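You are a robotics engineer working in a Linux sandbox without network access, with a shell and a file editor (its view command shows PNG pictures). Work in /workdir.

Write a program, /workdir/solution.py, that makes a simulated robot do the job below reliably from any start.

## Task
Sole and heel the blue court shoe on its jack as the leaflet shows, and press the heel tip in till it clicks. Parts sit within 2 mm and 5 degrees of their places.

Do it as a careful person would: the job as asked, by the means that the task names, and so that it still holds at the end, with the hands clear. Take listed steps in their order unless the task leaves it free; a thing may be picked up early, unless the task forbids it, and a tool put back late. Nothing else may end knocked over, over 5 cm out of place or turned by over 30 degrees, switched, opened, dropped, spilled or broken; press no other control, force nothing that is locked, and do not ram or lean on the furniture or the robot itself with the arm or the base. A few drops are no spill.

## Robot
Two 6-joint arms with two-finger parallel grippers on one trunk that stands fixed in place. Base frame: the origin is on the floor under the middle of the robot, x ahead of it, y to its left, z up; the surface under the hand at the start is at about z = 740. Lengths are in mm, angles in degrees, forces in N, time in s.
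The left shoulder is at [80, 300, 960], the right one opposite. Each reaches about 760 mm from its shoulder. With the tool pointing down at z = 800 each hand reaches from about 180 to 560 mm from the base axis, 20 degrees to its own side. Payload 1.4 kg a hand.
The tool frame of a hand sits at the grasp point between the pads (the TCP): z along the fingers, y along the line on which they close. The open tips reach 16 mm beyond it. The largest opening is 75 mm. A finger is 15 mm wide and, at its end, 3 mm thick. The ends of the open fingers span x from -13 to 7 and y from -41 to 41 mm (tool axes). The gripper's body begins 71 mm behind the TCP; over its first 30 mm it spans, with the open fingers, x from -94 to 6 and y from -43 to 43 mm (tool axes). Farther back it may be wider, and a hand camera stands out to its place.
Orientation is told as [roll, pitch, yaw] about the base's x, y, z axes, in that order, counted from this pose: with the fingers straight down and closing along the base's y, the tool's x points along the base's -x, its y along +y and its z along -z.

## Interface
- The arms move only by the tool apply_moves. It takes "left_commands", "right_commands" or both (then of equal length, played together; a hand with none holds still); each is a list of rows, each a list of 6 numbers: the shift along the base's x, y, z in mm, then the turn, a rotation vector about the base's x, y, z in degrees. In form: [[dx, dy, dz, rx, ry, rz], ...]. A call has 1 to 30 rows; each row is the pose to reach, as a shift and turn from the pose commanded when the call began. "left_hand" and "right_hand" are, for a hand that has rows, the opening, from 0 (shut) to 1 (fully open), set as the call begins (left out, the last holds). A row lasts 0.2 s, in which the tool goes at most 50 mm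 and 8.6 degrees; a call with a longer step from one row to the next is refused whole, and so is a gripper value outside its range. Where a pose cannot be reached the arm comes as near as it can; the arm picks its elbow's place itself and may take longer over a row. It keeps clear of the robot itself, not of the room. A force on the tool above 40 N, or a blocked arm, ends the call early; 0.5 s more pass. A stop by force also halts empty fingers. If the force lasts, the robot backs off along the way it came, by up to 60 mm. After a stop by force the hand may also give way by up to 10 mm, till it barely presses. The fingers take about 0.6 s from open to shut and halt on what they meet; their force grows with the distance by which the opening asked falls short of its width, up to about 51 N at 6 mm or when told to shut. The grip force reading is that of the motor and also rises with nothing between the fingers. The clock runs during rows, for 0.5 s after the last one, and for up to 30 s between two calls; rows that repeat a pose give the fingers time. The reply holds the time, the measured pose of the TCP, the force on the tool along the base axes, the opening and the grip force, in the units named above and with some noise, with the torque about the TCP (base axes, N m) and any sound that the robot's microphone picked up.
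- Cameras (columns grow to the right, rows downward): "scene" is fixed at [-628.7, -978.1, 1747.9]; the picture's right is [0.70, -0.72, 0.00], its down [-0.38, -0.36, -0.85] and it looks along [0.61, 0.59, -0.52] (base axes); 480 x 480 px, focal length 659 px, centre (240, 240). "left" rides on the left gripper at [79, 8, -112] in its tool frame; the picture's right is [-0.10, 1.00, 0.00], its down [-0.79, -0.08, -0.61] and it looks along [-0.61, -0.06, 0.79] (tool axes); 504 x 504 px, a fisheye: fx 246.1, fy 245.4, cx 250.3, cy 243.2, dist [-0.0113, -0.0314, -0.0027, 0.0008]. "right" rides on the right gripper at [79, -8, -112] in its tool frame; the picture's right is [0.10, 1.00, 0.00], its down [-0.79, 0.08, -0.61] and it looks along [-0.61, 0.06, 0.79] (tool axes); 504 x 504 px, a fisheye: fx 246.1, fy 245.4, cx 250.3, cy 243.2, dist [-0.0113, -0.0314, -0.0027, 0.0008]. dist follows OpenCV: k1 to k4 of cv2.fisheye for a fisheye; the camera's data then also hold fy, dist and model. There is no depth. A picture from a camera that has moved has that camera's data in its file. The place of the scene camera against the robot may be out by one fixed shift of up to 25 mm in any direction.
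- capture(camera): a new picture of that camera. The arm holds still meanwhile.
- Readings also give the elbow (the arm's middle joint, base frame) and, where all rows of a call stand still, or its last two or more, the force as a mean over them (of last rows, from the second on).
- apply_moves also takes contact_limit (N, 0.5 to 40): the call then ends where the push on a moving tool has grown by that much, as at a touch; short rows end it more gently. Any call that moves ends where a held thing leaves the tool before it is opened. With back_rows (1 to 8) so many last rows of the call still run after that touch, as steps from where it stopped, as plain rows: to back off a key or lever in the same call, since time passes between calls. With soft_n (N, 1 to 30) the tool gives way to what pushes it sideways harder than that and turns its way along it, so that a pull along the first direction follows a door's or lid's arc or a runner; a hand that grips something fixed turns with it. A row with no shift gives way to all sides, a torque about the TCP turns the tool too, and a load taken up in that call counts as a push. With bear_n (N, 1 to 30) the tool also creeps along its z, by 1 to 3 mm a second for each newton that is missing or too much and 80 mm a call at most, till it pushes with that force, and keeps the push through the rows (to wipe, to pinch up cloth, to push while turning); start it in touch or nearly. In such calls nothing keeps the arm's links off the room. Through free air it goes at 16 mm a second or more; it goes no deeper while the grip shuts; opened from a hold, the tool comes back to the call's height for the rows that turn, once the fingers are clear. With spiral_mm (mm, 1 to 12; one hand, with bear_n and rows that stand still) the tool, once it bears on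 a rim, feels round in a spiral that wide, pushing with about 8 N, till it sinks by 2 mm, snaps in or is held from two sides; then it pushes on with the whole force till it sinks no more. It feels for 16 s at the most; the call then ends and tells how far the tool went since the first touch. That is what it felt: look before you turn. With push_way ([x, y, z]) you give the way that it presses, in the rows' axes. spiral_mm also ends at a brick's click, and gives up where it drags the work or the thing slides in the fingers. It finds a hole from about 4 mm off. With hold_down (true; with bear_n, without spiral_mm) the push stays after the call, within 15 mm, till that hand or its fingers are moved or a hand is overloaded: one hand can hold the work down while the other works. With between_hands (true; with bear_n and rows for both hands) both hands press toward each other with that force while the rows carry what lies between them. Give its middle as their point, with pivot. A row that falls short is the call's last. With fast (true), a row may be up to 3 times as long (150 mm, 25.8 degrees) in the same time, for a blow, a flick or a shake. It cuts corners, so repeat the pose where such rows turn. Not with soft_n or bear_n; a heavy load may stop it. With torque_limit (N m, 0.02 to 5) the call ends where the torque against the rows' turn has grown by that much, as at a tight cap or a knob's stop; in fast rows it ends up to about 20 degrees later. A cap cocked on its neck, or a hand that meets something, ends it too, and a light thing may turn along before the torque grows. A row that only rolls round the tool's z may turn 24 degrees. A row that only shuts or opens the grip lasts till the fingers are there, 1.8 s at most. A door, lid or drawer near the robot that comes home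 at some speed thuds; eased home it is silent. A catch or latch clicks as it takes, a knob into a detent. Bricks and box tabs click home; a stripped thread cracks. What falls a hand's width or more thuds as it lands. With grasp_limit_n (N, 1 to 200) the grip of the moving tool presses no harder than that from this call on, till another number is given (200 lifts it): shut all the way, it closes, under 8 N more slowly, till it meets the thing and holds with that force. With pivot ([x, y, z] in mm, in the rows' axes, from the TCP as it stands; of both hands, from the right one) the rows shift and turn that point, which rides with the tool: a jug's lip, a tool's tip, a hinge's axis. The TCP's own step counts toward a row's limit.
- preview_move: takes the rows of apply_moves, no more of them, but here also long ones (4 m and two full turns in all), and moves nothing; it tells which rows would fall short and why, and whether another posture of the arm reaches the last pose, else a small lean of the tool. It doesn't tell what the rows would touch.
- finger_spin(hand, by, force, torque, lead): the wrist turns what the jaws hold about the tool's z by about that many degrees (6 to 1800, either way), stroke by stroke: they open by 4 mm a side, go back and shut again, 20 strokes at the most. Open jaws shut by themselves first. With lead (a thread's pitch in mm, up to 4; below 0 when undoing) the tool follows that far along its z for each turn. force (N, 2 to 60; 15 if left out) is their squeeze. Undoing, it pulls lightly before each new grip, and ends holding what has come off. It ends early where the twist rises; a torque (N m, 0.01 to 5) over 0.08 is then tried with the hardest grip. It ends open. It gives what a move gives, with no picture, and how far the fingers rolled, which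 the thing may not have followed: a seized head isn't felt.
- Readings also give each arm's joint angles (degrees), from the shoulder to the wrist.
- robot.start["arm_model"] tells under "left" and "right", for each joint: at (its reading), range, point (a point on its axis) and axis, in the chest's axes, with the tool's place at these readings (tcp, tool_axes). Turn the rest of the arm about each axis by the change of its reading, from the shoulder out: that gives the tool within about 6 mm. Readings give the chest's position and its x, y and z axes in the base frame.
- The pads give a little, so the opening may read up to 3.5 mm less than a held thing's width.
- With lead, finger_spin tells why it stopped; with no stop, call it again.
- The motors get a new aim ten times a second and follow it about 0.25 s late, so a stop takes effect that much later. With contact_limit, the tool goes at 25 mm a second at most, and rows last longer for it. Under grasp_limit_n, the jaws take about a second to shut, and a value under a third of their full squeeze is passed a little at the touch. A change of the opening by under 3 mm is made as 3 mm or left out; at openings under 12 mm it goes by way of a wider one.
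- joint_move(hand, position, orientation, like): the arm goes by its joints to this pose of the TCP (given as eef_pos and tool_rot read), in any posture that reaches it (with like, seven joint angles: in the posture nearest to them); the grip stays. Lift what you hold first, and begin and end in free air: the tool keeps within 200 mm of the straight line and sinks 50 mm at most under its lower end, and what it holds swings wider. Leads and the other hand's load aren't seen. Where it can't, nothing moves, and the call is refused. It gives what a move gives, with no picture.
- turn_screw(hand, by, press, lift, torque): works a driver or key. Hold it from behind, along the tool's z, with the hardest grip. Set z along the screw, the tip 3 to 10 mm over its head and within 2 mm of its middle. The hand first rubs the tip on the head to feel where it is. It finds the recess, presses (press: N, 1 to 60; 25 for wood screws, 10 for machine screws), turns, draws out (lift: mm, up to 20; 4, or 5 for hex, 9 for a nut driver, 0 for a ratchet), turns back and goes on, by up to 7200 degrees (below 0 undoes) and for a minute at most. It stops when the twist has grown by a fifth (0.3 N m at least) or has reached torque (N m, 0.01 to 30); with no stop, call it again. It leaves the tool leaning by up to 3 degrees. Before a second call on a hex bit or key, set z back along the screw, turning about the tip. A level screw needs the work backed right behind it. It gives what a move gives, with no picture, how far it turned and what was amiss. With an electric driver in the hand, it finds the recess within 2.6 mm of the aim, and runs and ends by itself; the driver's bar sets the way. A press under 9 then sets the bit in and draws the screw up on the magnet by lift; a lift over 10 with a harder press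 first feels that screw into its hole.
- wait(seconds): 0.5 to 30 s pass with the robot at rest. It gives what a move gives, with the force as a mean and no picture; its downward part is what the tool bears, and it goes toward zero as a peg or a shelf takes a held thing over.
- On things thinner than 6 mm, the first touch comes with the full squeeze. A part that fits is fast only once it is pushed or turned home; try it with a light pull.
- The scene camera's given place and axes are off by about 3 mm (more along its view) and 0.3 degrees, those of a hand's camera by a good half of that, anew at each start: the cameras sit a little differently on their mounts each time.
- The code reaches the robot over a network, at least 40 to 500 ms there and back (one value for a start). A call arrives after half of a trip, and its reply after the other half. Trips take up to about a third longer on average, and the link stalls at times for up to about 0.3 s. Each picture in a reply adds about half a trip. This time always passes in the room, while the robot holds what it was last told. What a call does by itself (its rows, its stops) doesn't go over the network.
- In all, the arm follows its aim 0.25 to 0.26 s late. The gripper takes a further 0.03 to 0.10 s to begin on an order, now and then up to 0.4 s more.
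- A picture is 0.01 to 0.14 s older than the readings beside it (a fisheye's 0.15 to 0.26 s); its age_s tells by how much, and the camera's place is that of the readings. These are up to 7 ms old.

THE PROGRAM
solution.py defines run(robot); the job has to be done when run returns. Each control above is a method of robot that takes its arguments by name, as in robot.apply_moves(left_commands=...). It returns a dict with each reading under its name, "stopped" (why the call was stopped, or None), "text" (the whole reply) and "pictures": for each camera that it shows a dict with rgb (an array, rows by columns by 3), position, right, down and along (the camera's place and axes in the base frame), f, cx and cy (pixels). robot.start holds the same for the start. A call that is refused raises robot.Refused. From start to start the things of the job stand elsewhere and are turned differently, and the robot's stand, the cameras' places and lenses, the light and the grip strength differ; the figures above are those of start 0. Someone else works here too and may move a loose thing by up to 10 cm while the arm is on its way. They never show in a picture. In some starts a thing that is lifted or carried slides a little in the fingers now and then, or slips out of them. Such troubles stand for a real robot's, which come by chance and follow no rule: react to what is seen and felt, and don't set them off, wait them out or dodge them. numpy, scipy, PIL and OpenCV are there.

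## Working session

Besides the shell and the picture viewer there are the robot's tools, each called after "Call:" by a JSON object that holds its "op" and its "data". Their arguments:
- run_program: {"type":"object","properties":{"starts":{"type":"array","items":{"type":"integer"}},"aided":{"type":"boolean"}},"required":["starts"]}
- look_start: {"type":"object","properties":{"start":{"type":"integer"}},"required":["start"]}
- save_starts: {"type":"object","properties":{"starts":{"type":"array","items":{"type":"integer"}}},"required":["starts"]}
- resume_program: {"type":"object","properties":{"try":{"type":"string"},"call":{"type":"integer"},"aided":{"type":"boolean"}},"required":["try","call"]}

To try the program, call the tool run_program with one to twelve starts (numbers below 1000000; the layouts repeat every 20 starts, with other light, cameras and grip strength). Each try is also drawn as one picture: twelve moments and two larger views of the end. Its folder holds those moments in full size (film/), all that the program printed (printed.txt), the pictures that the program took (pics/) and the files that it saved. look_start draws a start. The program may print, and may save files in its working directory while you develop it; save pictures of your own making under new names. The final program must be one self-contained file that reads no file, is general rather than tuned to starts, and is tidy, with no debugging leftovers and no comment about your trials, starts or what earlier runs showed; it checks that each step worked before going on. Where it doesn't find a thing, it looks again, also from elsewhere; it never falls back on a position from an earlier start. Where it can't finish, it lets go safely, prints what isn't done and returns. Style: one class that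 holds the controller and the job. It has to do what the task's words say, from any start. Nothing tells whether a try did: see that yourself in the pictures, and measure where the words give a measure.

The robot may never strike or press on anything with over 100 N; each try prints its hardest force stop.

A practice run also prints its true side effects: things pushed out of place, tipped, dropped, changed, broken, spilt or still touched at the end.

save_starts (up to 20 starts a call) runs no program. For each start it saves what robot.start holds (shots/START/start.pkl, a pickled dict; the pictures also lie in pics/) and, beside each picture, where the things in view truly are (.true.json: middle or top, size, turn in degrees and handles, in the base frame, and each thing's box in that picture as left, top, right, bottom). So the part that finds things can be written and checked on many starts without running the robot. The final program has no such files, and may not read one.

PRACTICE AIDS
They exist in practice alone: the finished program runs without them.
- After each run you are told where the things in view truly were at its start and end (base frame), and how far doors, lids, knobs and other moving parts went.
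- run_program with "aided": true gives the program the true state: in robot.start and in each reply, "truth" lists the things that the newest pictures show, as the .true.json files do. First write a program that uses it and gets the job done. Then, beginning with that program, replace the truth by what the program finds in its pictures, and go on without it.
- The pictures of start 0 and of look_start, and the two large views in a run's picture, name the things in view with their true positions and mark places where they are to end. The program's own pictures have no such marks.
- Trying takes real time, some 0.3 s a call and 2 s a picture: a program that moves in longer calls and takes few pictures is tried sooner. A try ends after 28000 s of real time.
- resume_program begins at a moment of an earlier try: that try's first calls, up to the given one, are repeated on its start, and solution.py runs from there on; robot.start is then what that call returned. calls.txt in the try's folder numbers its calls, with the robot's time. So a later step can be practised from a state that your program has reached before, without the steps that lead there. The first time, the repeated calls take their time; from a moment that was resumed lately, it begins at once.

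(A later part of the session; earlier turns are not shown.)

```bash
cd /workdir && cat src/e_a_state.py
```

```text
# ---------------------------------------------------------------- the controller and the job

ARM_ERRORS = np.array([  # what the readings do not show, as mean and spread; six numbers to a row
    [np.zeros(6), np.array([2, 2, 2, 2, 2, 2]) * DEG],  # the joints' zero points
    [np.array([0, .05, .07, .3, 1, 0]) * DEG, np.array([0, .05, .07, .3, .5, .3]) * DEG],  # their give under load
    [np.array([-.15, 0, 0, 0, 0, 0]) * DEG, np.array([.08, .05, .05, .05, .05, .05]) * DEG],  # their play
    [np.zeros(6), np.array([.07, .05, .06, .1, .12, .12]) * DEG],  # what changes from move to move
    [np.zeros(6), spread(4, .5)],  # the shoulder's place
    [np.zeros(6), spread(1.5, .2)]])  # the camera's seat
HOMES = {  # where to look first, against the shoe: middle and reach, and whether the thing lies about square
    'sole': ((-95, 140, -62), (80, 70), True), 'shank': ((-65, 210, -64), (80, 70), True),
    'cork': ((-160, -105, -85), (60, 60), True), 'tread': ((-30, -105, -85), (60, 60), True),
    'plate': ((-95, -195, -85), (60, 60), True), 'holder': ((-170, -195, -88), (60, 60), True),
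    'heel': ((-80, -200, -84), (170, 130), False), 'tip': ((-80, -200, -92), (170, 130), False)}
SUPPORTS = {  # heights of a part's origin when it lies level on its stand, the board or the bench
    'shank': (760,), 'sole': (757.5,), 'cork': (718.3, 708.6, 700.6), 'tread': (712.1, 702.1, 694.1), 'heel': (741.5, 733.5),
    'plate': (719.7, 709.7, 701.7), 'tip': (722.2,), 'holder': (722.2,)}
STANDS = {  # where the middle of each stand lies from those of the things on it
    'board': {'cork': (68, -40, 0), 'tread': (-62, -39, 0), 'plate': (1, 48, 0), 'holder': (78, 48, 0)},
    'rest': {'sole': (0, 24, 0), 'shank': (-40, -55, 0)}}
BOARD_SPOTS = ((-3, 40, 0), (74, -44, 0))
FRICTION = np.array([.15, 1, .45, .2, .25, .3]) * DEG  # how far a joint's aim must lead it to start it
DRAG = np.array([.15, .65, .45, .2, .25, .3]) * DEG  # and how far it stops short
STIFFNESS = np.array([80, 80, 80, 10, 10, 10]) * 1000  # N mm for each radian that a joint trails its aim
PATIENCE = 2000  # seconds after which nothing new is begun


class Cobbler:
    """Keeps a joint estimate of the arms' errors and the things' poses, and does the job with it."""

    def __init__(self, robot):
        self.robot, self.reply = robot, robot.start
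        self.random = np.random.default_rng(0)
        self.q = {hand: read_joints(hand, robot.start) for hand in SIDE}
        self.aim = dict(self.q)
        self.lag, self.bias = ({hand: np.zeros(6) for hand in SIDE} for _ in range(2))
        self.trust, self.adrift = dict.fromkeys(SIDE, 0), set(SIDE)
        self.opening = dict.fromkeys(SIDE, 75.)
        self.fixtures = {'bench': frame([450, 0, TABLE]), 'anything': frame([430, 0, 900]), 'trunk': np.eye(4),
                         'leaflet': frame([490, 0, TABLE]) @ turn(Y, 31)}
        self.poses, self.holder_of, self.homes, self.views, self.attempts, self.done = {}, {}, {}, [], [], []
        self.lens, self.width, self.clicked = prepare(robot.start['pictures']['left']), 0, False
        self.slots = {'left': np.arange(36), 'right': np.arange(36, 72)}
        self.slots.update({name: 72 + 6 * i + np.arange(6) for i, name in enumerate(MESH)})
        self.state, spreads = (np.r_[np.tile(ARM_ERRORS[:, k].ravel(), 2), np.zeros(6 * len(MESH))] for k in (0, 1))
        self.doubt = np.diag(spreads ** 2)

    # ------------------------------------------------------------ the estimate

    def errors(self, hand, q):
        """How far the joints lie from these readings, the loads on them and the shoulder's true pose."""
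        zero, give, play, wobble, stand, _ = self.state[self.slots[hand]].reshape(6, 6)
        load, shoulder = gravity_torques(*arm_chain(hand, q)), frame([60, 300 * SIDE[hand], 960])
        return zero + give * load + play * self.lag[hand] + wobble, load, shoulder @ screw(stand) @ inverse(shoulder)

    def tool(self, hand):
        """The true tool pose, and how its twist in the base frame depends on the state."""
        error, load, base = self.errors(hand, self.q[hand])
        T, points, axes = arm_chain(hand, self.q[hand] + error)
        joints, slope = joint_twists(points, axes), np.zeros((6, len(self.state)))
        slope[:, self.slots[hand][:30]] = np.c_[joints, joints * load, joints * self.lag[hand], joints, adjoint(frame(points[0]))]
        return base @ T, slope

    def eye(self, hand):
        T, slope = self.tool(hand)
        seat = self.slots[hand][30:]
        T = T @ CAMERA[hand] @ screw(self.state[seat])
        slope[:, seat] = adjoint(T)
        return T, slope

    def locate(self, name):
        if name in SIDE:
            return self.tool(name)
        T, slope = self.tool(self.holder_of[name]) if name in self.holder_of else (np.eye(4), np.zeros((6, len(self.state))))
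        T = T @ self.poses[name]
        slope[:, self.slots[name]] = adjoint(T)
        return T, slope

    def pose(self, name):
        return self.locate(name)[0]

    def middle(self, name):
        return carry(self.pose(name), MESH[name].middle)

    def relation(self, origin, name):
        """A thing's pose in a frame (given with its slope), and the slope of its own twist."""
        T, slope = self.locate(name)
        return inverse(origin[0]) @ T, adjoint(inverse(T)) @ (slope - origin[1])

    def absorb(self, relation, pose, curvature, pull=np.zeros(6)):
        """Kalman update with a measurement of a relative pose."""
        total = np.zeros(len(self.state))
        for _ in range(3):
            T, slope = relation()
            gain = self.doubt @ slope.T @ np.linalg.inv(np.eye(6) + curvature @ slope @ self.doubt @ slope.T)
            step = gain @ (pull + curvature @ (twist_of(inverse(T) @ pose) + slope @ total)) - total
            total += step
            self.state[:72] += step[:72]
            for name in self.poses:
                self.poses[name] = self.poses[name] @ screw(step[self.slots[name]])
        self.doubt -= gain @ curvature @ slope @ self.doubt
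        self.doubt = (self.doubt + self.doubt.T) / 2

    def loosen(self, name, shift, degrees):
        """Allow for a thing having moved by about so much along and about its own axes."""
        self.doubt[np.ix_(self.slots[name], self.slots[name])] += doubt_about(name, np.eye(4), shift, degrees)

    def put(self, name, pose, doubt):
        i = self.slots[name]
        self.poses[name] = pose
        self.holder_of.pop(name, None)
        self.doubt[i] = self.doubt[:, i] = 0
        self.doubt[np.ix_(i, i)] = doubt

    def hand_over(self, name, hand):
        """From now on the thing rides with this hand, or (None) with the bench."""
        origin = self.tool(hand) if hand else (np.eye(4), 0)
        self.poses[name], slope = self.relation(origin, name)
        self.holder_of.pop(name, None)
        if hand:
            self.holder_of[name] = hand
        change = np.eye(len(self.state))
        change[self.slots[name]] = slope
        self.doubt = change @ self.doubt @ change.T

    def expect(self, name, pose, shift, degrees, origin=None):
        """Take in that a thing lies about so, in the base frame or in that of another thing."""
        self.absorb(lambda: self.relation(self.locate(origin) if origin else (np.eye(4), 0), name), pose,
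                    np.linalg.inv(doubt_about(name, pose, shift, degrees)))

    def note(self, reply):
        """Take in the readings after a move."""
        self.reply = reply
        self.clicked |= 'tip' in self.holder_of and any(sound in str(reply.get('heard')) for sound in ('snap', 'click'))
        for hand in SIDE:
            q, wobble = read_joints(hand, reply), self.slots[hand][18:24]
            way = np.abs(q - self.q[hand]).max()
            kept = np.exp(-way / .3) * (.8 if way > .06 * DEG else 1)
            self.q[hand], self.opening[hand] = q, reply[hand + '_opening']
            self.lag[hand] = np.tanh(2 * (self.aim[hand] - q) / FRICTION)
            self.state[wobble] *= kept
            self.doubt[wobble] *= kept
            self.doubt[:, wobble] *= kept
            self.doubt[wobble, wobble] += (1 - kept ** 2) * ARM_ERRORS[3, 1] ** 2
        for name in self.holder_of:
            self.loosen(name, .08, .15)

    # ------------------------------------------------------------ seeing

    def stage(self, view, hand, tool=None):
        """Tell a view where its camera is (or would be, at that tool pose) and what may stand in its way."""
        tools = {h: tool if h == hand and tool is not None else self.pose(h) for h in SIDE}
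        view.pose = tools[hand] @ CAMERA[hand] @ screw(self.state[self.slots[hand][30:]])
        to_eye = inverse(view.pose)
        view.solids = {name: carry(to_eye @ self.pose(name), MESH[name].triangles) for name in self.poses}
        view.solids.update({h: carry(to_eye @ tools[h], finger_mesh(self.opening[h]).triangles) for h in SIDE})
        if 'shoe' in self.poses:
            corners = carry(to_eye @ self.fixtures['leaflet'], [(0, -215, 0), (0, 215, 0), (0, 215, 310), (0, -215, 310)])
            view.solids['leaflet'] = corners[[(0, 1, 2), (0, 2, 3)], :]
        centres, radii = arm_balls(OTHER[hand], self.true_joints(OTHER[hand]), hand_balls(OTHER[hand]))
        view.balls = np.c_[carry(to_eye, centres), radii]

    def observe(self, view, hand, name, loose=False):
        """Fit a thing where it is expected in a new picture, or near there if it is loose. A poor fit is not used."""
        T, slope = self.relation(self.eye(hand), name)
        pose, floor = view.pose @ T, doubt_about(name, np.eye(4), .12, 25 / size_of(name))
        depth = carry(T, MESH[name].middle) @ T[:3, :3] * .5 / size_of(name)
        floor[:3, :3] += np.outer(depth, depth)
        doubt = slope @ self.doubt @ slope.T + floor
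        fit = search(view, name, pose, doubt, self.random, 2)
        if loose and fit.points > 12 and self.holder_of.get(name, hand) == hand:
            for shift, degrees in ((1, 2), (3, 7)):
                if fit.quality < .88:
                    again = search(view, name, pose, doubt + doubt_about(name, np.eye(4), shift, degrees), self.random, 2)
                    if again.quality > max(.55, fit.quality + .09) and again.points > .7 * fit.points:
                        fit = again
                        self.loosen(name, shift, degrees)
        fit.good = fit.points > 12 and fit.quality > .5
        if fit.good:
            self.trust_fit(view, hand, name, fit, floor)
        return fit

    def trust_fit(self, view, hand, name, fit, floor):
        soften = np.linalg.inv(np.eye(6) + fit.curvature @ floor)
        self.absorb(lambda: self.relation(self.eye(hand), name), inverse(view.pose) @ fit.pose, soften @ fit.curvature, soften @ fit.pull)
        self.stage(view, hand)

    def observe_fingers(self, view, hand):
        """Learn how the camera sits from where it shows its own fingers."""
        self.stage(view, hand)
        T, slope = self.relation(self.eye(hand), hand)
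        fit = refine([view], hand, finger_mesh(self.opening[hand]), view.pose @ T, slope @ self.doubt @ slope.T, (4, 3, 2, 1.5, 1))
        if fit.quality > .5:
            self.trust_fit(view, hand, hand, fit, np.diag(spread(.25, .2) ** 2))

    def judge(self, views, name, pose):
        """Fit a guess to the pictures, and mark it down as far as it sinks into the bench or another thing."""
        fit = weigh(views, name, pose)
        points = carry(fit.pose, MESH[name].points)
        gaps = {other: box_distance(other, self.pose(other), np.r_[[carry(fit.pose, core_of(name))], points])
                for other in self.poses if other != name}
        sunk = -min([points[:, 2].min() - TABLE] + [gap.min() + 2 for gap in gaps.values()])
        fit.score -= .02 * max(0, sunk - 3) + .3 * any(gap[0] < 0 for other, gap in gaps.items() if other in PARTS)
        fit.rank = (fit.score - .35) * fit.points ** .4
        return fit

    def identify(self, name, spots, square=False, hints=()):
        """The best fit of a thing near one of these spots, each given with the pictures that show it best."""
        guesses = [(score - .02 * k, pose, views[:4]) for spot, views in spots for k, (score, pose) in
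                   enumerate(anneal(views[:3], name, spot, trial_turns(name, square, self.random), self.random)[:4])]
        guesses = sorted(guesses, key=lambda guess: -guess[0])[:3 if square else 6]
        fits = [self.judge(views, name, pose) for _, pose, views in guesses] + [self.judge(spots[0][1], name, T) for T in hints]
        best = max(fits, key=lambda fit: fit.rank, default=None)
        if best and not square:
            for changes in (look_alikes(name), [screw(spread(1, 6) * self.random.normal(size=6)) for _ in range(3)]):
                best = max([best] + [self.judge(best.views, name, best.pose @ T) for T in changes], key=lambda fit: fit.rank)
        return best

    def detect(self, views, name, middle, reach, square=False):
        """The best fit of a thing anywhere round this middle, on the bench or on the shoe."""
        for view, other in product(views, set(self.poses) - set(self.holder_of)):
            view.solids[other] = carry(inverse(view.pose) @ self.poses[other], MESH[other].triangles)
        x, y = (np.arange(-r, r + 1, 3.) for r in reach)
        grid = middle + np.stack(np.broadcast_arrays(x[:, None], y, 0), -1)
        if 'shoe' in self.poses:
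            along, across, _ = carry(inverse(self.pose('shoe')), grid.reshape(-1, 3)).T.reshape(3, len(x), -1)
            over = (np.abs(across) < 42) & (np.abs(along + 92) < 122)
            grid[over, 2] = SEAT_HEIGHT + 16 + arch(along[over])
        free = grid[..., 0] > 0
        for other in set(self.poses) - {name, 'shoe', *self.done}:
            free &= box_distance(other, self.pose(other), grid) > 5
        return self.identify(name, blobs(views, name, grid, free), square)

    def true_joints(self, hand):
        return arm_joints(hand, self.pose(hand))
```

```bash
cd /workdir && cat src/e_d_plan.py src/e_c_find.py src/d_b_grips.py src/d_a_space.py
```

```text
    # ------------------------------------------------------------ choosing hands and grips

    def finger_gaps(self, name, pose, grips):
        """For grips on a part at this pose, how far the open fingers stay from the floors and from other things."""
        points, others = carry(pose @ grips.poses, finger_points(grips.widths + 11)), set(BOXES) - {name, *FLOORS}
        floor, middle = self.distance(points, FLOORS).min(-1), MESH[name].middle
        if np.linalg.norm(carry(pose, middle) - carry(self.pose('shoe'), middle)) < 15:
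            floor, others = np.minimum(floor, np.ptp(FACES[name]) - GRIPS[name][0]), others - {'shoe', *self.done}
        return floor, self.distance(points, others).min(-1)

    def repeats(self, hand, T):
        """How often the hand has already tried about each of these tool poses with the part at hand."""
        return sum(((np.linalg.norm(T[:, :3, 3] - old[:3, 3], axis=1) < 20) & ((T * old)[:, :3, :3].sum((1, 2)) > 2.95)
                    for tried, old in self.attempts if tried == hand), np.zeros(len(T)))

    def grip_costs(self, hand, name, grips, pose, lift, slack=0):
        """What it costs to hold a part by each grip at this pose and above it; infinite where the hand cannot."""
        T = pose @ grips.poses
        q = arm_joints(hand, np.array([T, frame(lift * rise(T)) @ T]))
        room, repeats, costs = self.room(hand, q).min(0), self.repeats(hand, T), np.full(len(T), np.inf)
        i = np.flatnonzero((room > 2.5 - slack) & (rise(T)[:, 2] > .6) & (T[:, 2, 2] < 0) & (repeats < 4))
        if len(i):
            body = self.free_space(*arm_balls(hand, q[:, i], hand_balls(hand))).min(0)
            floor, other = self.finger_gaps(name, pose, Record(poses=grips.poses[i], widths=grips.widths[i]))
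            wants = (2 - room[i] / 6, 2 - body / 9, 2 - other / 2, np.minimum(2, 1 - floor / 2), 2 - q[0, i, 2] / .55, 4 * T[i, 2, 1])
            possible = (body > 5 - slack) & (other > .5 - slack) & (floor > 2 - GRIPS[name][0] - slack)
            costs[i] = np.where(possible, sum(np.maximum(0, want) ** 2 for want in wants[:-1]) + wants[-1] ** 2, np.inf)
        return costs + 4 * repeats ** 2

    def stops(self, name):
        """Places to put a part down for a new grip: the thing that it then sits on (None: a stand) and its pose there."""
        spins = turn(Z, np.arange(0, 360, 30))
        if name == 'tip':
            return [('holder', spin) for spin in spins if 'holder' in self.poses]
        points, poses = MESH[name].points, [self.homes[name]] if name in self.homes else []
        if name not in BENT:
            level = frame([*-MESH[name].middle[:2], -points[:, 2].min()])
            free = [self.fixtures['board'] @ frame(spot) @ spin @ level for spot in BOARD_SPOTS for spin in spins]
            poses += [T for T in free if self.distance(carry(T, points[::5]) + 5 * Z, set(BOXES) - {name}).min() > 4]
        return [(None, T) for T in poses]

    def targets(self, name):
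        """Where a part can be brought, each with the cost of going on from there: first its place, then the stops."""
        grips = HOLDS[name]
        place = Record(base='shoe', seat=np.eye(4), pose=self.pose('shoe'), lift=GUIDES[name][1][0] + 15, cost=0)
        final = {hand: grips.costs + self.grip_costs(hand, name, grips, place.pose, place.lift) for hand in SIDE}
        targets = [place]
        for base, seat in self.stops(name):
            pose = self.pose(base) @ seat if base else seat
            cost = 12 + min((final[hand] + self.grip_costs(hand, name, grips, pose, 45)).min() for hand in SIDE)
            targets += [Record(base=base, seat=seat, pose=pose, lift=40, cost=cost)] if np.isfinite(cost) else []
        return targets

    def onward(self, hand, name, grips, targets, slack=0):
        """The cost of getting a part to the shoe, for each target and each grip."""
        return np.array([target.cost + self.grip_costs(hand, name, grips, target.pose, target.lift, slack) for target in targets])

    def meeting(self, name, giver, grip, width, onward):
        """How the other hand can best take over a part that is held so: the cost, the part's pose and the new grip."""
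        taker, grips, draw, n = OTHER[giver], HOLDS[name], self.random.uniform, 5000
        theirs = inverse(grip) @ grips.poses @ frame(np.outer([0, -12, -25], Z))[:, None]
        apart = np.minimum(finger_distance(carry(theirs, finger_points(grips.widths + 5, 9)), width + 5),
                           finger_distance(carry(inverse(theirs), finger_points(width + 5, 9)), grips.widths[:, None] + 5)).min((0, 2))
        costs = np.where(apart > 4, 15 + onward + grips.costs + np.maximum(0, 2 - apart / 5) ** 2, np.inf)
        chosen = np.argsort(costs)[:16]
        over = self.pose('shoe')[:3, 3] * [1, .3, 0]
        T = (frame(over + draw([-190, -150, 830], [-40, 150, 1040], (n, 3))) @ turn(Z, draw(-180, 180, n))
             @ turn(Y, draw(-130, 60, n)) @ turn(X, draw(-12, 12, n)) @ DOWN)
        backs = frame(np.outer([0, -50], Z))
        room = self.room(taker, arm_joints(taker, T[:, None] @ backs)).min(1)
        good = np.flatnonzero(room > 5)
        good = good[self.free_space(*self.arm(taker, T[good])) > 25]
        poses = T[good, None] @ inverse(grips.poses[chosen])
        room = np.minimum(room[good, None], self.room(giver, arm_joints(giver, (poses @ grip)[..., None, :, :] @ backs)).min(-1))
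        total = np.where(room > 5, costs[chosen] + np.maximum(0, 2.5 - room / 10) ** 2 + (T[good, None, 2, 3] - 830) / 100, np.inf)
        for i, j in np.transpose(np.unravel_index(np.argsort(total, None)[:200], total.shape)):
            if np.isfinite(total[i, j]):
                tools = {taker: T[good[i]], giver: poses[i, j] @ grip}
                bodies = {hand: arm_balls(hand, arm_joints(hand, tools[hand]), hand_balls(hand)) for hand in SIDE}
                if (min(arm_gap(self.arm(hand, tools[hand]), bodies[OTHER[hand]]) for hand in SIDE) > 14
                        and self.free_space(*self.arm(giver, tools[giver] @ backs)).min() > 25):
                    return total[i, j], poses[i, j], chosen[j]
        return np.inf, None, None

    def choose_pick(self, name):
        """The hand and the number of the grip with which a lying part gets to the shoe most easily."""
        grips, targets = HOLDS[name], self.targets(name)
        now = {hand: grips.costs + self.grip_costs(hand, name, grips, self.pose(name), 45) for hand in SIDE}
        later = {hand: self.onward(hand, name, grips, targets).min(0) for hand in SIDE}
        options = [((now[hand] + later[hand]).min(), hand, (now[hand] + later[hand]).argmin()) for hand in SIDE]
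        if min(options)[0] > 40:
            for hand in SIDE:
                order = np.argsort(now[hand])[:np.isfinite(now[hand]).sum()]
                for k in [order[n * (n + 1) // 2] for n in range(11) if n * (n + 1) // 2 < len(order)]:
                    cost = self.meeting(name, hand, grips.poses[k], grips.widths[k], later[OTHER[hand]])[0]
                    options.append((now[hand][k] + min(cost, 150), hand, k))
        cost, hand, k = min(options)
        if np.isinf(cost):
            raise RuntimeError('no hand can take the %s' % name)
        return hand, k

    # ------------------------------------------------------------ finding things

    def find_shoe(self):
        target = middle = np.array([450, 20, 865.])
        for hand, way in [('left', (.25, -.15, -1)), ('right', (.25, .15, -1)), ('left', (.5, -.5, -1)), ('right', (.5, .5, -1))] * 2:
            fit = self.view(hand, target, way, 290) and self.detect(self.views[-1:], 'shoe', middle, (190, 230), True)
            if fit and fit.score > .5:
                target = carry(fit.pose, MESH['shoe'].middle)
                fit = search(self.views[-1], 'shoe', fit.pose, doubt_about('shoe', fit.pose, 2, 2), self.random)
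                if fit.quality > .7 and fit.points > 190:
                    break
            self.park(hand)
        else:
            raise RuntimeError('the shoe is not to be seen')
        level = frame([*fit.pose[:2, 3], SEAT_HEIGHT]) @ turn(Z, heading(fit.pose))
        self.put('shoe', level, doubt_about('shoe', level, [30, 30, .01], [.01, .01, 5]))
        self.trust_fit(self.views[-1], hand, 'shoe', fit, doubt_about('shoe', np.eye(4), .5, .3))
        del self.fixtures['anything']
        floor = TABLE - SEAT_HEIGHT
        for name, T in (('bench', frame([-90, 0, floor])), ('leaflet', frame([31, 0, floor]) @ turn(Y, 31)),
                        ('rest', frame([-90, 190, -35])), ('board', frame([-90, -170, -60]))):
            self.fixtures[name] = self.pose('shoe') @ T
        return hand

    def accept(self, name, fit):
        self.put(name, fit.pose, fit.doubt + doubt_about(name, fit.pose, 1, .7))

    def rest_level(self, name):
        """Where a thing is seen to lie level at the height of a known support, take that as exact and return it."""
        T, middle = self.pose(name), MESH[name].middle
        for height in SUPPORTS[name]:
            if tilt(T) < 4 and abs(carry(T, middle)[2] - middle[2] - height) < 3:
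                level = turn(Z, heading(T))
                level[:3, 3] = [*(carry(T, middle) - carry(level, middle))[:2], height]
                self.expect(name, level, [99, 99, .4], [.2, .2, 99])
                return height
        return None

    def survey_side(self, hand):
        """Find the things on one side of the shoe."""
        s, homes = SIDE[hand], {name: home for name, home in HOMES.items() if home[0][1] * SIDE[hand] > 0}
        middle, self.views = np.mean([home[0] for home in homes.values()], 0), []
        for shift, way in (((0, 0, 0), (.2, 0, -1)), ((-40, 0, 0), (.5, .4 * s, -1)), ((30, 0, 0), (.4, -.5 * s, -1)),
                           ((-30, 30 * s, 0), (0, -.2 * s, -1))):
            self.view(hand, carry(self.pose('shoe'), middle + shift), way, 210)
            for name, (place, reach, square) in homes.items():
                if name not in self.poses and len(self.views) > (0 if square else 2):
                    fit = self.detect(self.views, name, carry(self.pose('shoe'), place), reach, square)
                    if fit and fit.score > .58:
                        self.accept(name, fit)
        for name in homes:
            if name in self.poses and self.rest_level(name) == SUPPORTS[name][0]:
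                self.homes[name] = self.pose(name)

    def survey(self):
        """Find the shoe and the parts; seeing them from several sides also calibrates both arms."""
        for hand in SIDE:
            self.observe_fingers(prepare(self.robot.start['pictures'][hand]), hand)
        first = self.find_shoe()
        for hand in (first, OTHER[first]):
            for way, distance in (((.2, -.3 * SIDE[hand], -1), 250), ((.3, -SIDE[hand], -1), 200), ((1, -.2 * SIDE[hand], -1), 210)):
                self.view(hand, carry(self.pose('shoe'), [MESH['shoe'].middle[0], 0, 20]), way, distance)
            self.survey_side(hand)
            self.park(hand)
        self.place_stands()

    def place_stands(self):
        for stand, offsets in STANDS.items():
            places = [np.r_[carry(T, MESH[name].middle + offsets[name])[:2], heading(T)] for name, T in self.homes.items() if name in offsets]
            x, y, angle = np.median(places, 0) if places else (*self.fixtures[stand][:2, 3], 0)
            self.fixtures[stand] = frame([x, y, TABLE + 8]) @ turn(Z, angle)

    def look_round(self, place, ways, distance, obstacle, pose):
        """Take pictures of a place with the nearer hand, keeping clear of what may stand there."""
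        hand = 'left' if place[1] > .7 * self.pose('shoe')[1, 3] else 'right'
        self.fixtures[obstacle] = pose
        try:
            self.park(OTHER[hand])
            return hand if sum(self.view(hand, place, way * np.array([1, SIDE[hand], 1]), distance) for way in ways) else None
        finally:
            del self.fixtures[obstacle]

    def confirm(self, name, guess):
        """Look closely from several sides where a part is thought to be. Tells whether it is there."""
        middle = carry(guess, MESH[name].middle)
        hand = self.look_round(middle, ((.1, 0, -1), (0, -.9, -1), (.9, 0, -1)), 110 + size_of(name) / 2.2, name, guess)
        fit = hand and self.identify(name, [(middle, self.views[::-1][:4])], hints=[guess])
        if not fit or fit.score < .57:
            return False
        self.accept(name, fit)
        self.look(hand, name)
        self.rest_level(name)
        return True

    def find(self, name):
        """Look for a part where it last was, then round there, then all over the bench. Tells whether it was found."""
        shoe, guess, self.views = self.pose('shoe'), self.poses.pop(name, None), []
        last = carry(shoe, HOMES[name][0]) if guess is None else carry(guess, MESH[name].middle)
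        if guess is not None and self.distance(carry(guess, MESH[name].points), BOXES).min() < 12 and self.confirm(name, guess):
            return True
        tiles = carry(shoe, list(product((-170, -20), (-330, -190, -60, 60, 190, 330), (0,))))
        places = [np.r_[p[:2], TABLE + 13] for p in sorted([last, *tiles], key=lambda p: np.linalg.norm((p - last)[:2]))]
        for ways in (((.2, 0, -1), (.5, .5, -1), (.3, -.5, -1)), ((-.2, .2, -1), (.9, 0, -1), (0, -.9, -1))):
            for place in places:
                self.views = []
                seen = self.look_round(place, ways, 220, 'anything', frame([shoe[0, 3] - 90, shoe[1, 3], TABLE + 30]))
                fit = seen and self.detect(self.views, name, place, (125, 125))
                if fit and fit.score > .44 and self.confirm(name, fit.pose):
                    return True
        return False

    def find_in_hand(self, name):
        """See afresh how a part sits in the fingers."""
        hand, self.views = self.holder_of[name], []
        for way in ((.2, SIDE[hand], -.3), (.7, SIDE[hand], -1)):
            self.view(OTHER[hand], self.middle(name), way, 130 + size_of(name) / 3)
        self.look(hand)
        fit = self.identify(name, [(self.middle(name), self.views)], hints=[self.pose(name)])
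        if fit.score > .57:
            self.accept(name, fit)
            self.hand_over(name, hand)
        self.inspect(name)


# ---------------------------------------------------------------- ways to hold the parts

ROUND = ((-7, 0, 0), (0, 90, 2))
GRIPS = {  # how far the fingertips reach past the near face and the leeway in that; x, heading and cost of edges to grip
    'shank': (4.5, 1.5, ((-25, 0, 0), (-55, 6.5, 1), (-70, 2.5, 1), (-90, -3.4, 3))), 'cork': (5, 1.6, ((-149, -3, 0), (-172, -4, 8))),
    'sole': (6.3, 1.7, ((-73, 1, 1), (-64, 2.5, 0), (-52, 6, 0), (-20, 0, 4))), 'tread': (3.7, 1, ((-154, -3, 0), (-177, -5, 8))),
    'heel': (9, 2.5, ROUND), 'plate': (3.4, .8, ROUND), 'tip': (5.5, 1.3, ROUND)}
GUIDES = {  # the points of a part that must meet the post or the pins, and the lifts at which they do
    'shank': ([(0, 0), PINS[2, :2]], (41.8, 8.7)), 'cork': (PINS[:2, :2], (11.3,)),
    'sole': ([(0, 0), PINS[0, :2]], (39.3, 8.8)), 'tread': (PINS[:2, :2], (4.8,)), 'heel': ([(-12, 0), (12, 0)], (35.3,)),
    'plate': ([(-12, 0), (12, 0)], (3.5,)), 'tip': ([(-8, 0), (8, 0)], (12,))}


def pointing(lean, band):
    """A tool pose that leans so, with the lowest band of its fingers centred on the origin and reaching down to it."""
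    corners, usual = np.array([(6, 0, -11.4), (6.2, 0, REACH), (-5.4, 0, REACH), (-29.6, 0, -11.4)]), np.clip(lean, -45, 90)
    T = turn(Y, -usual) @ DOWN
    x, _, z = carry(T, np.linspace(corners[:-1], corners[1:], 60).reshape(-1, 3)).T
    low = x[z < z.min() + band]
    return turn(Y, usual - lean) @ frame([-(low.min() + low.max()) / 2, 0, -z.min()]) @ T


def grips_of(name):
    """Tool poses in a part's frame that pinch it by its edges, with the width between the fingers and a cost."""
    (depth, _, places), body, grips = GRIPS[name], hand_balls('left'), []
    leans = np.r_[-85:-45:10, -45:20:5, 20:65:2.5, 65:91:5, 100:131:10]
    for (x, edges, cost), under, flip, lean in product(places, (0, 1), (0, 180), leans):
        slope = np.arctan2(arch(x - 1) - arch(x + 1), 2) / DEG
        site = frame([x, 0, FACES[name][1 - under] + arch(x)]) @ turn(Y, slope) @ turn(Z, edges + flip) @ turn(X, 180 * under)
        T = site @ frame(-depth * Z) @ pointing(lean, 2.5)
        u, v, w = carry(inverse(T), MESH[name].points).T
        across = v[(w < REACH) & (u < 6.2) & (u > -5.4 - .88 * (REACH - w))]
        if np.ptp(across) < 64 and (box_distance(name, np.eye(4), carry(T, body[:, :3])) > body[:, 3] + 4).all():
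            grips.append((T @ frame(Y * (across.min() + across.max()) / 2), np.ptp(across), cost + ((lean - 5) / 25) ** 2))
    return Record(**dict(zip(('poses', 'widths', 'costs'), map(np.array, zip(*grips)))))


def rise(T):
    """The steepest way up in the plane of the fingers."""
    return unit(Z - T[..., 2, 1, None] * T[..., :3, 1])


def guide_points(name):
    points = ring(np.array(GUIDES[name][0], float), FACES[name][0] - TIP_PIN[1] * (name == 'tip'))
    return points + np.outer(arch(points[:, 0]), Z)


HOLDS = {name: grips_of(name) for name in PARTS}


# ---------------------------------------------------------------- room taken up by the things and the hands

TABLE = 740
SEAT_HEIGHT = 844
BOXES = {  # x, y and z ranges in each thing's frame; for BENT things z counts from the arch
    'shoe': [(-214, -95, -43, 46, -45, 2.5), (-95, 28, -33, 31, -120, 2.5), (-205, -95, -26, 26, -150, 0),
             (-7, 7, -5, 5, 0, 42), (-185, -93, -6, 6, 0, 11)],
    'shank': [(-118, 13, -13, 12, 0, 2.5)],
    'cork': [(-198, -128, -27, 31, 39.5, 42)],
    'sole': [(-211, -95, -40, 43, 2.5, 6.5), (-95, 27, -32, 29, 2.5, 6.5)],
    'tread': [(-203, -130, -28, 32, 46, 49.5)],
    'heel': [(-30, 26, -28, 28, 6.5, 14), (-26, 22, -23, 23, 14, 24), (-22, 18, -19, 19, 24, 38.3)],
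    'plate': [(-18, 17, -17.5, 17.5, 38.3, 41.3)],
    'tip': [(-18, 17, -17.5, 17.5, 41.8, 49.6), (-2, 2, -2, 2, 30, 42)],
    'holder': [(-11, 11, -11, 11, 25.8, 41.8)],
    'board': [(-120, 120, -78, 78, -20, 0), (-95, -41, 22, 58, 0, 10), (35, 89, 22, 58, 0, 10), (-15, 13, -59, -37, 0, 10)],
    'rest': [(-120, 120, -70, 70, -20, 0), (-110, -5, -70, 70, 0, 48)],
    'leaflet': [(0, 150, -700, 700, -50, 315)],
    'trunk': [(-200, 180, -480, 480, 790, 856), (-200, 125, -480, 480, 0, 1020)],
    'bench': [(-900, 900, -900, 900, -99, 0), (-400, 400, 340, 900, 0, 45), (-400, 400, -900, -430, 0, 35)],
    'anything': [(-220, 220, -380, 380, -200, 0)]}
BENT = ('shoe', 'shank', 'sole')
FLOORS = ('bench', 'board', 'rest')
REACH = 16.1  # of the fingertips beyond the TCP
CAMERA = {hand: frame([79, 7.65 * s, -112.3], np.array([[-.0975 * s, .9952, 0], [-.7872, -.0771 * s, -.6118],
                                                        [-.6089, -.0597 * s, .791]]).T) for hand, s in SIDE.items()}


def box_distance(name, T, points):
    p = carry(inverse(T), points.reshape(-1, 3))
    if name in BENT:
        p[:, 2] -= arch(p[:, 0])
    nearest = np.full(len(p), np.inf)
    for box in np.reshape(BOXES[name], (-1, 3, 2)):
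        d = np.maximum(box[:, 0] - p, p - box[:, 1])
        nearest = np.minimum(nearest, np.linalg.norm(np.maximum(d, 0), axis=1) + np.minimum(d.max(1), 0))
    return nearest.reshape(points.shape[:-1])


def finger_points(opening, count=3):
    """Points along the edges of both fingers, for one opening or many."""
    rings = np.concatenate([finger_rings(0, side) for side in (1, -1)], 1)
    rings[2, :, 2] = REACH
    edges = np.r_[np.linspace(rings[0], rings[1], count)[:-1], np.linspace(rings[1], rings[2], count)]
    return (edges + np.multiply.outer(opening, np.repeat([Y, -Y], 4, 0) / 2)[..., None, :, :]).reshape(np.shape(opening) + (-1, 3))


def finger_distance(points, opening):
    """About how far points in the tool's frame lie from its fingers."""
    x, y, z = np.moveaxis(points, -1, 0)
    far, thick = (np.interp(z, FINGER[:, 0], FINGER[:, k]) for k in (2, 4))
    return np.max([z - REACH, x - 7, (far - x) * .75, opening / 2 - np.abs(y), np.abs(y) - opening / 2 - thick], 0)


def hand_balls(hand):
    body = [(x, y, -82, 17) for x in (-82, -44, -6) for y in (-31, 0, 31)]
    camera = [(*corner, 1) for corner in carry(CAMERA[hand], list(product((-10, 10), (-10, 10), (-21, -1))))]
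    return np.array(body + camera + [(-44, 0, -120, 38), (86, 8.5 * SIDE[hand], -121.5, 11), (20, 0, -121, 9), (50, 0, -121, 9)])


def arm_balls(hand, q, riding):
    """Balls (centres, radii) that fill the arm at joint angles q, with those that ride on the tool."""
    T, points, _ = arm_chain(hand, q)
    forearm = [points[..., 2, :] + t * (points[..., 3, :] - points[..., 2, :]) for t in (0, .3, .55, .8, 1)]
    centres = np.concatenate([carry(T, riding[:, :3]), np.stack(forearm + [points[..., 4, :]], -2)], -2)
    return centres, np.r_[riding[:, 3], 55, 50, 45, 45, 45, 42]


def ball_distance(points, centres, radii):
    squares = (points ** 2).sum(-1)[..., None] - 2 * points @ centres.T + (centres ** 2).sum(-1)
    return (np.sqrt(np.maximum(squares, 0)) - radii).min(-1)


def arm_gap(first, second):
    """The distance between two arms, each given by its balls."""
    return (ball_distance(first[0], *second) - first[1]).min(-1)
```

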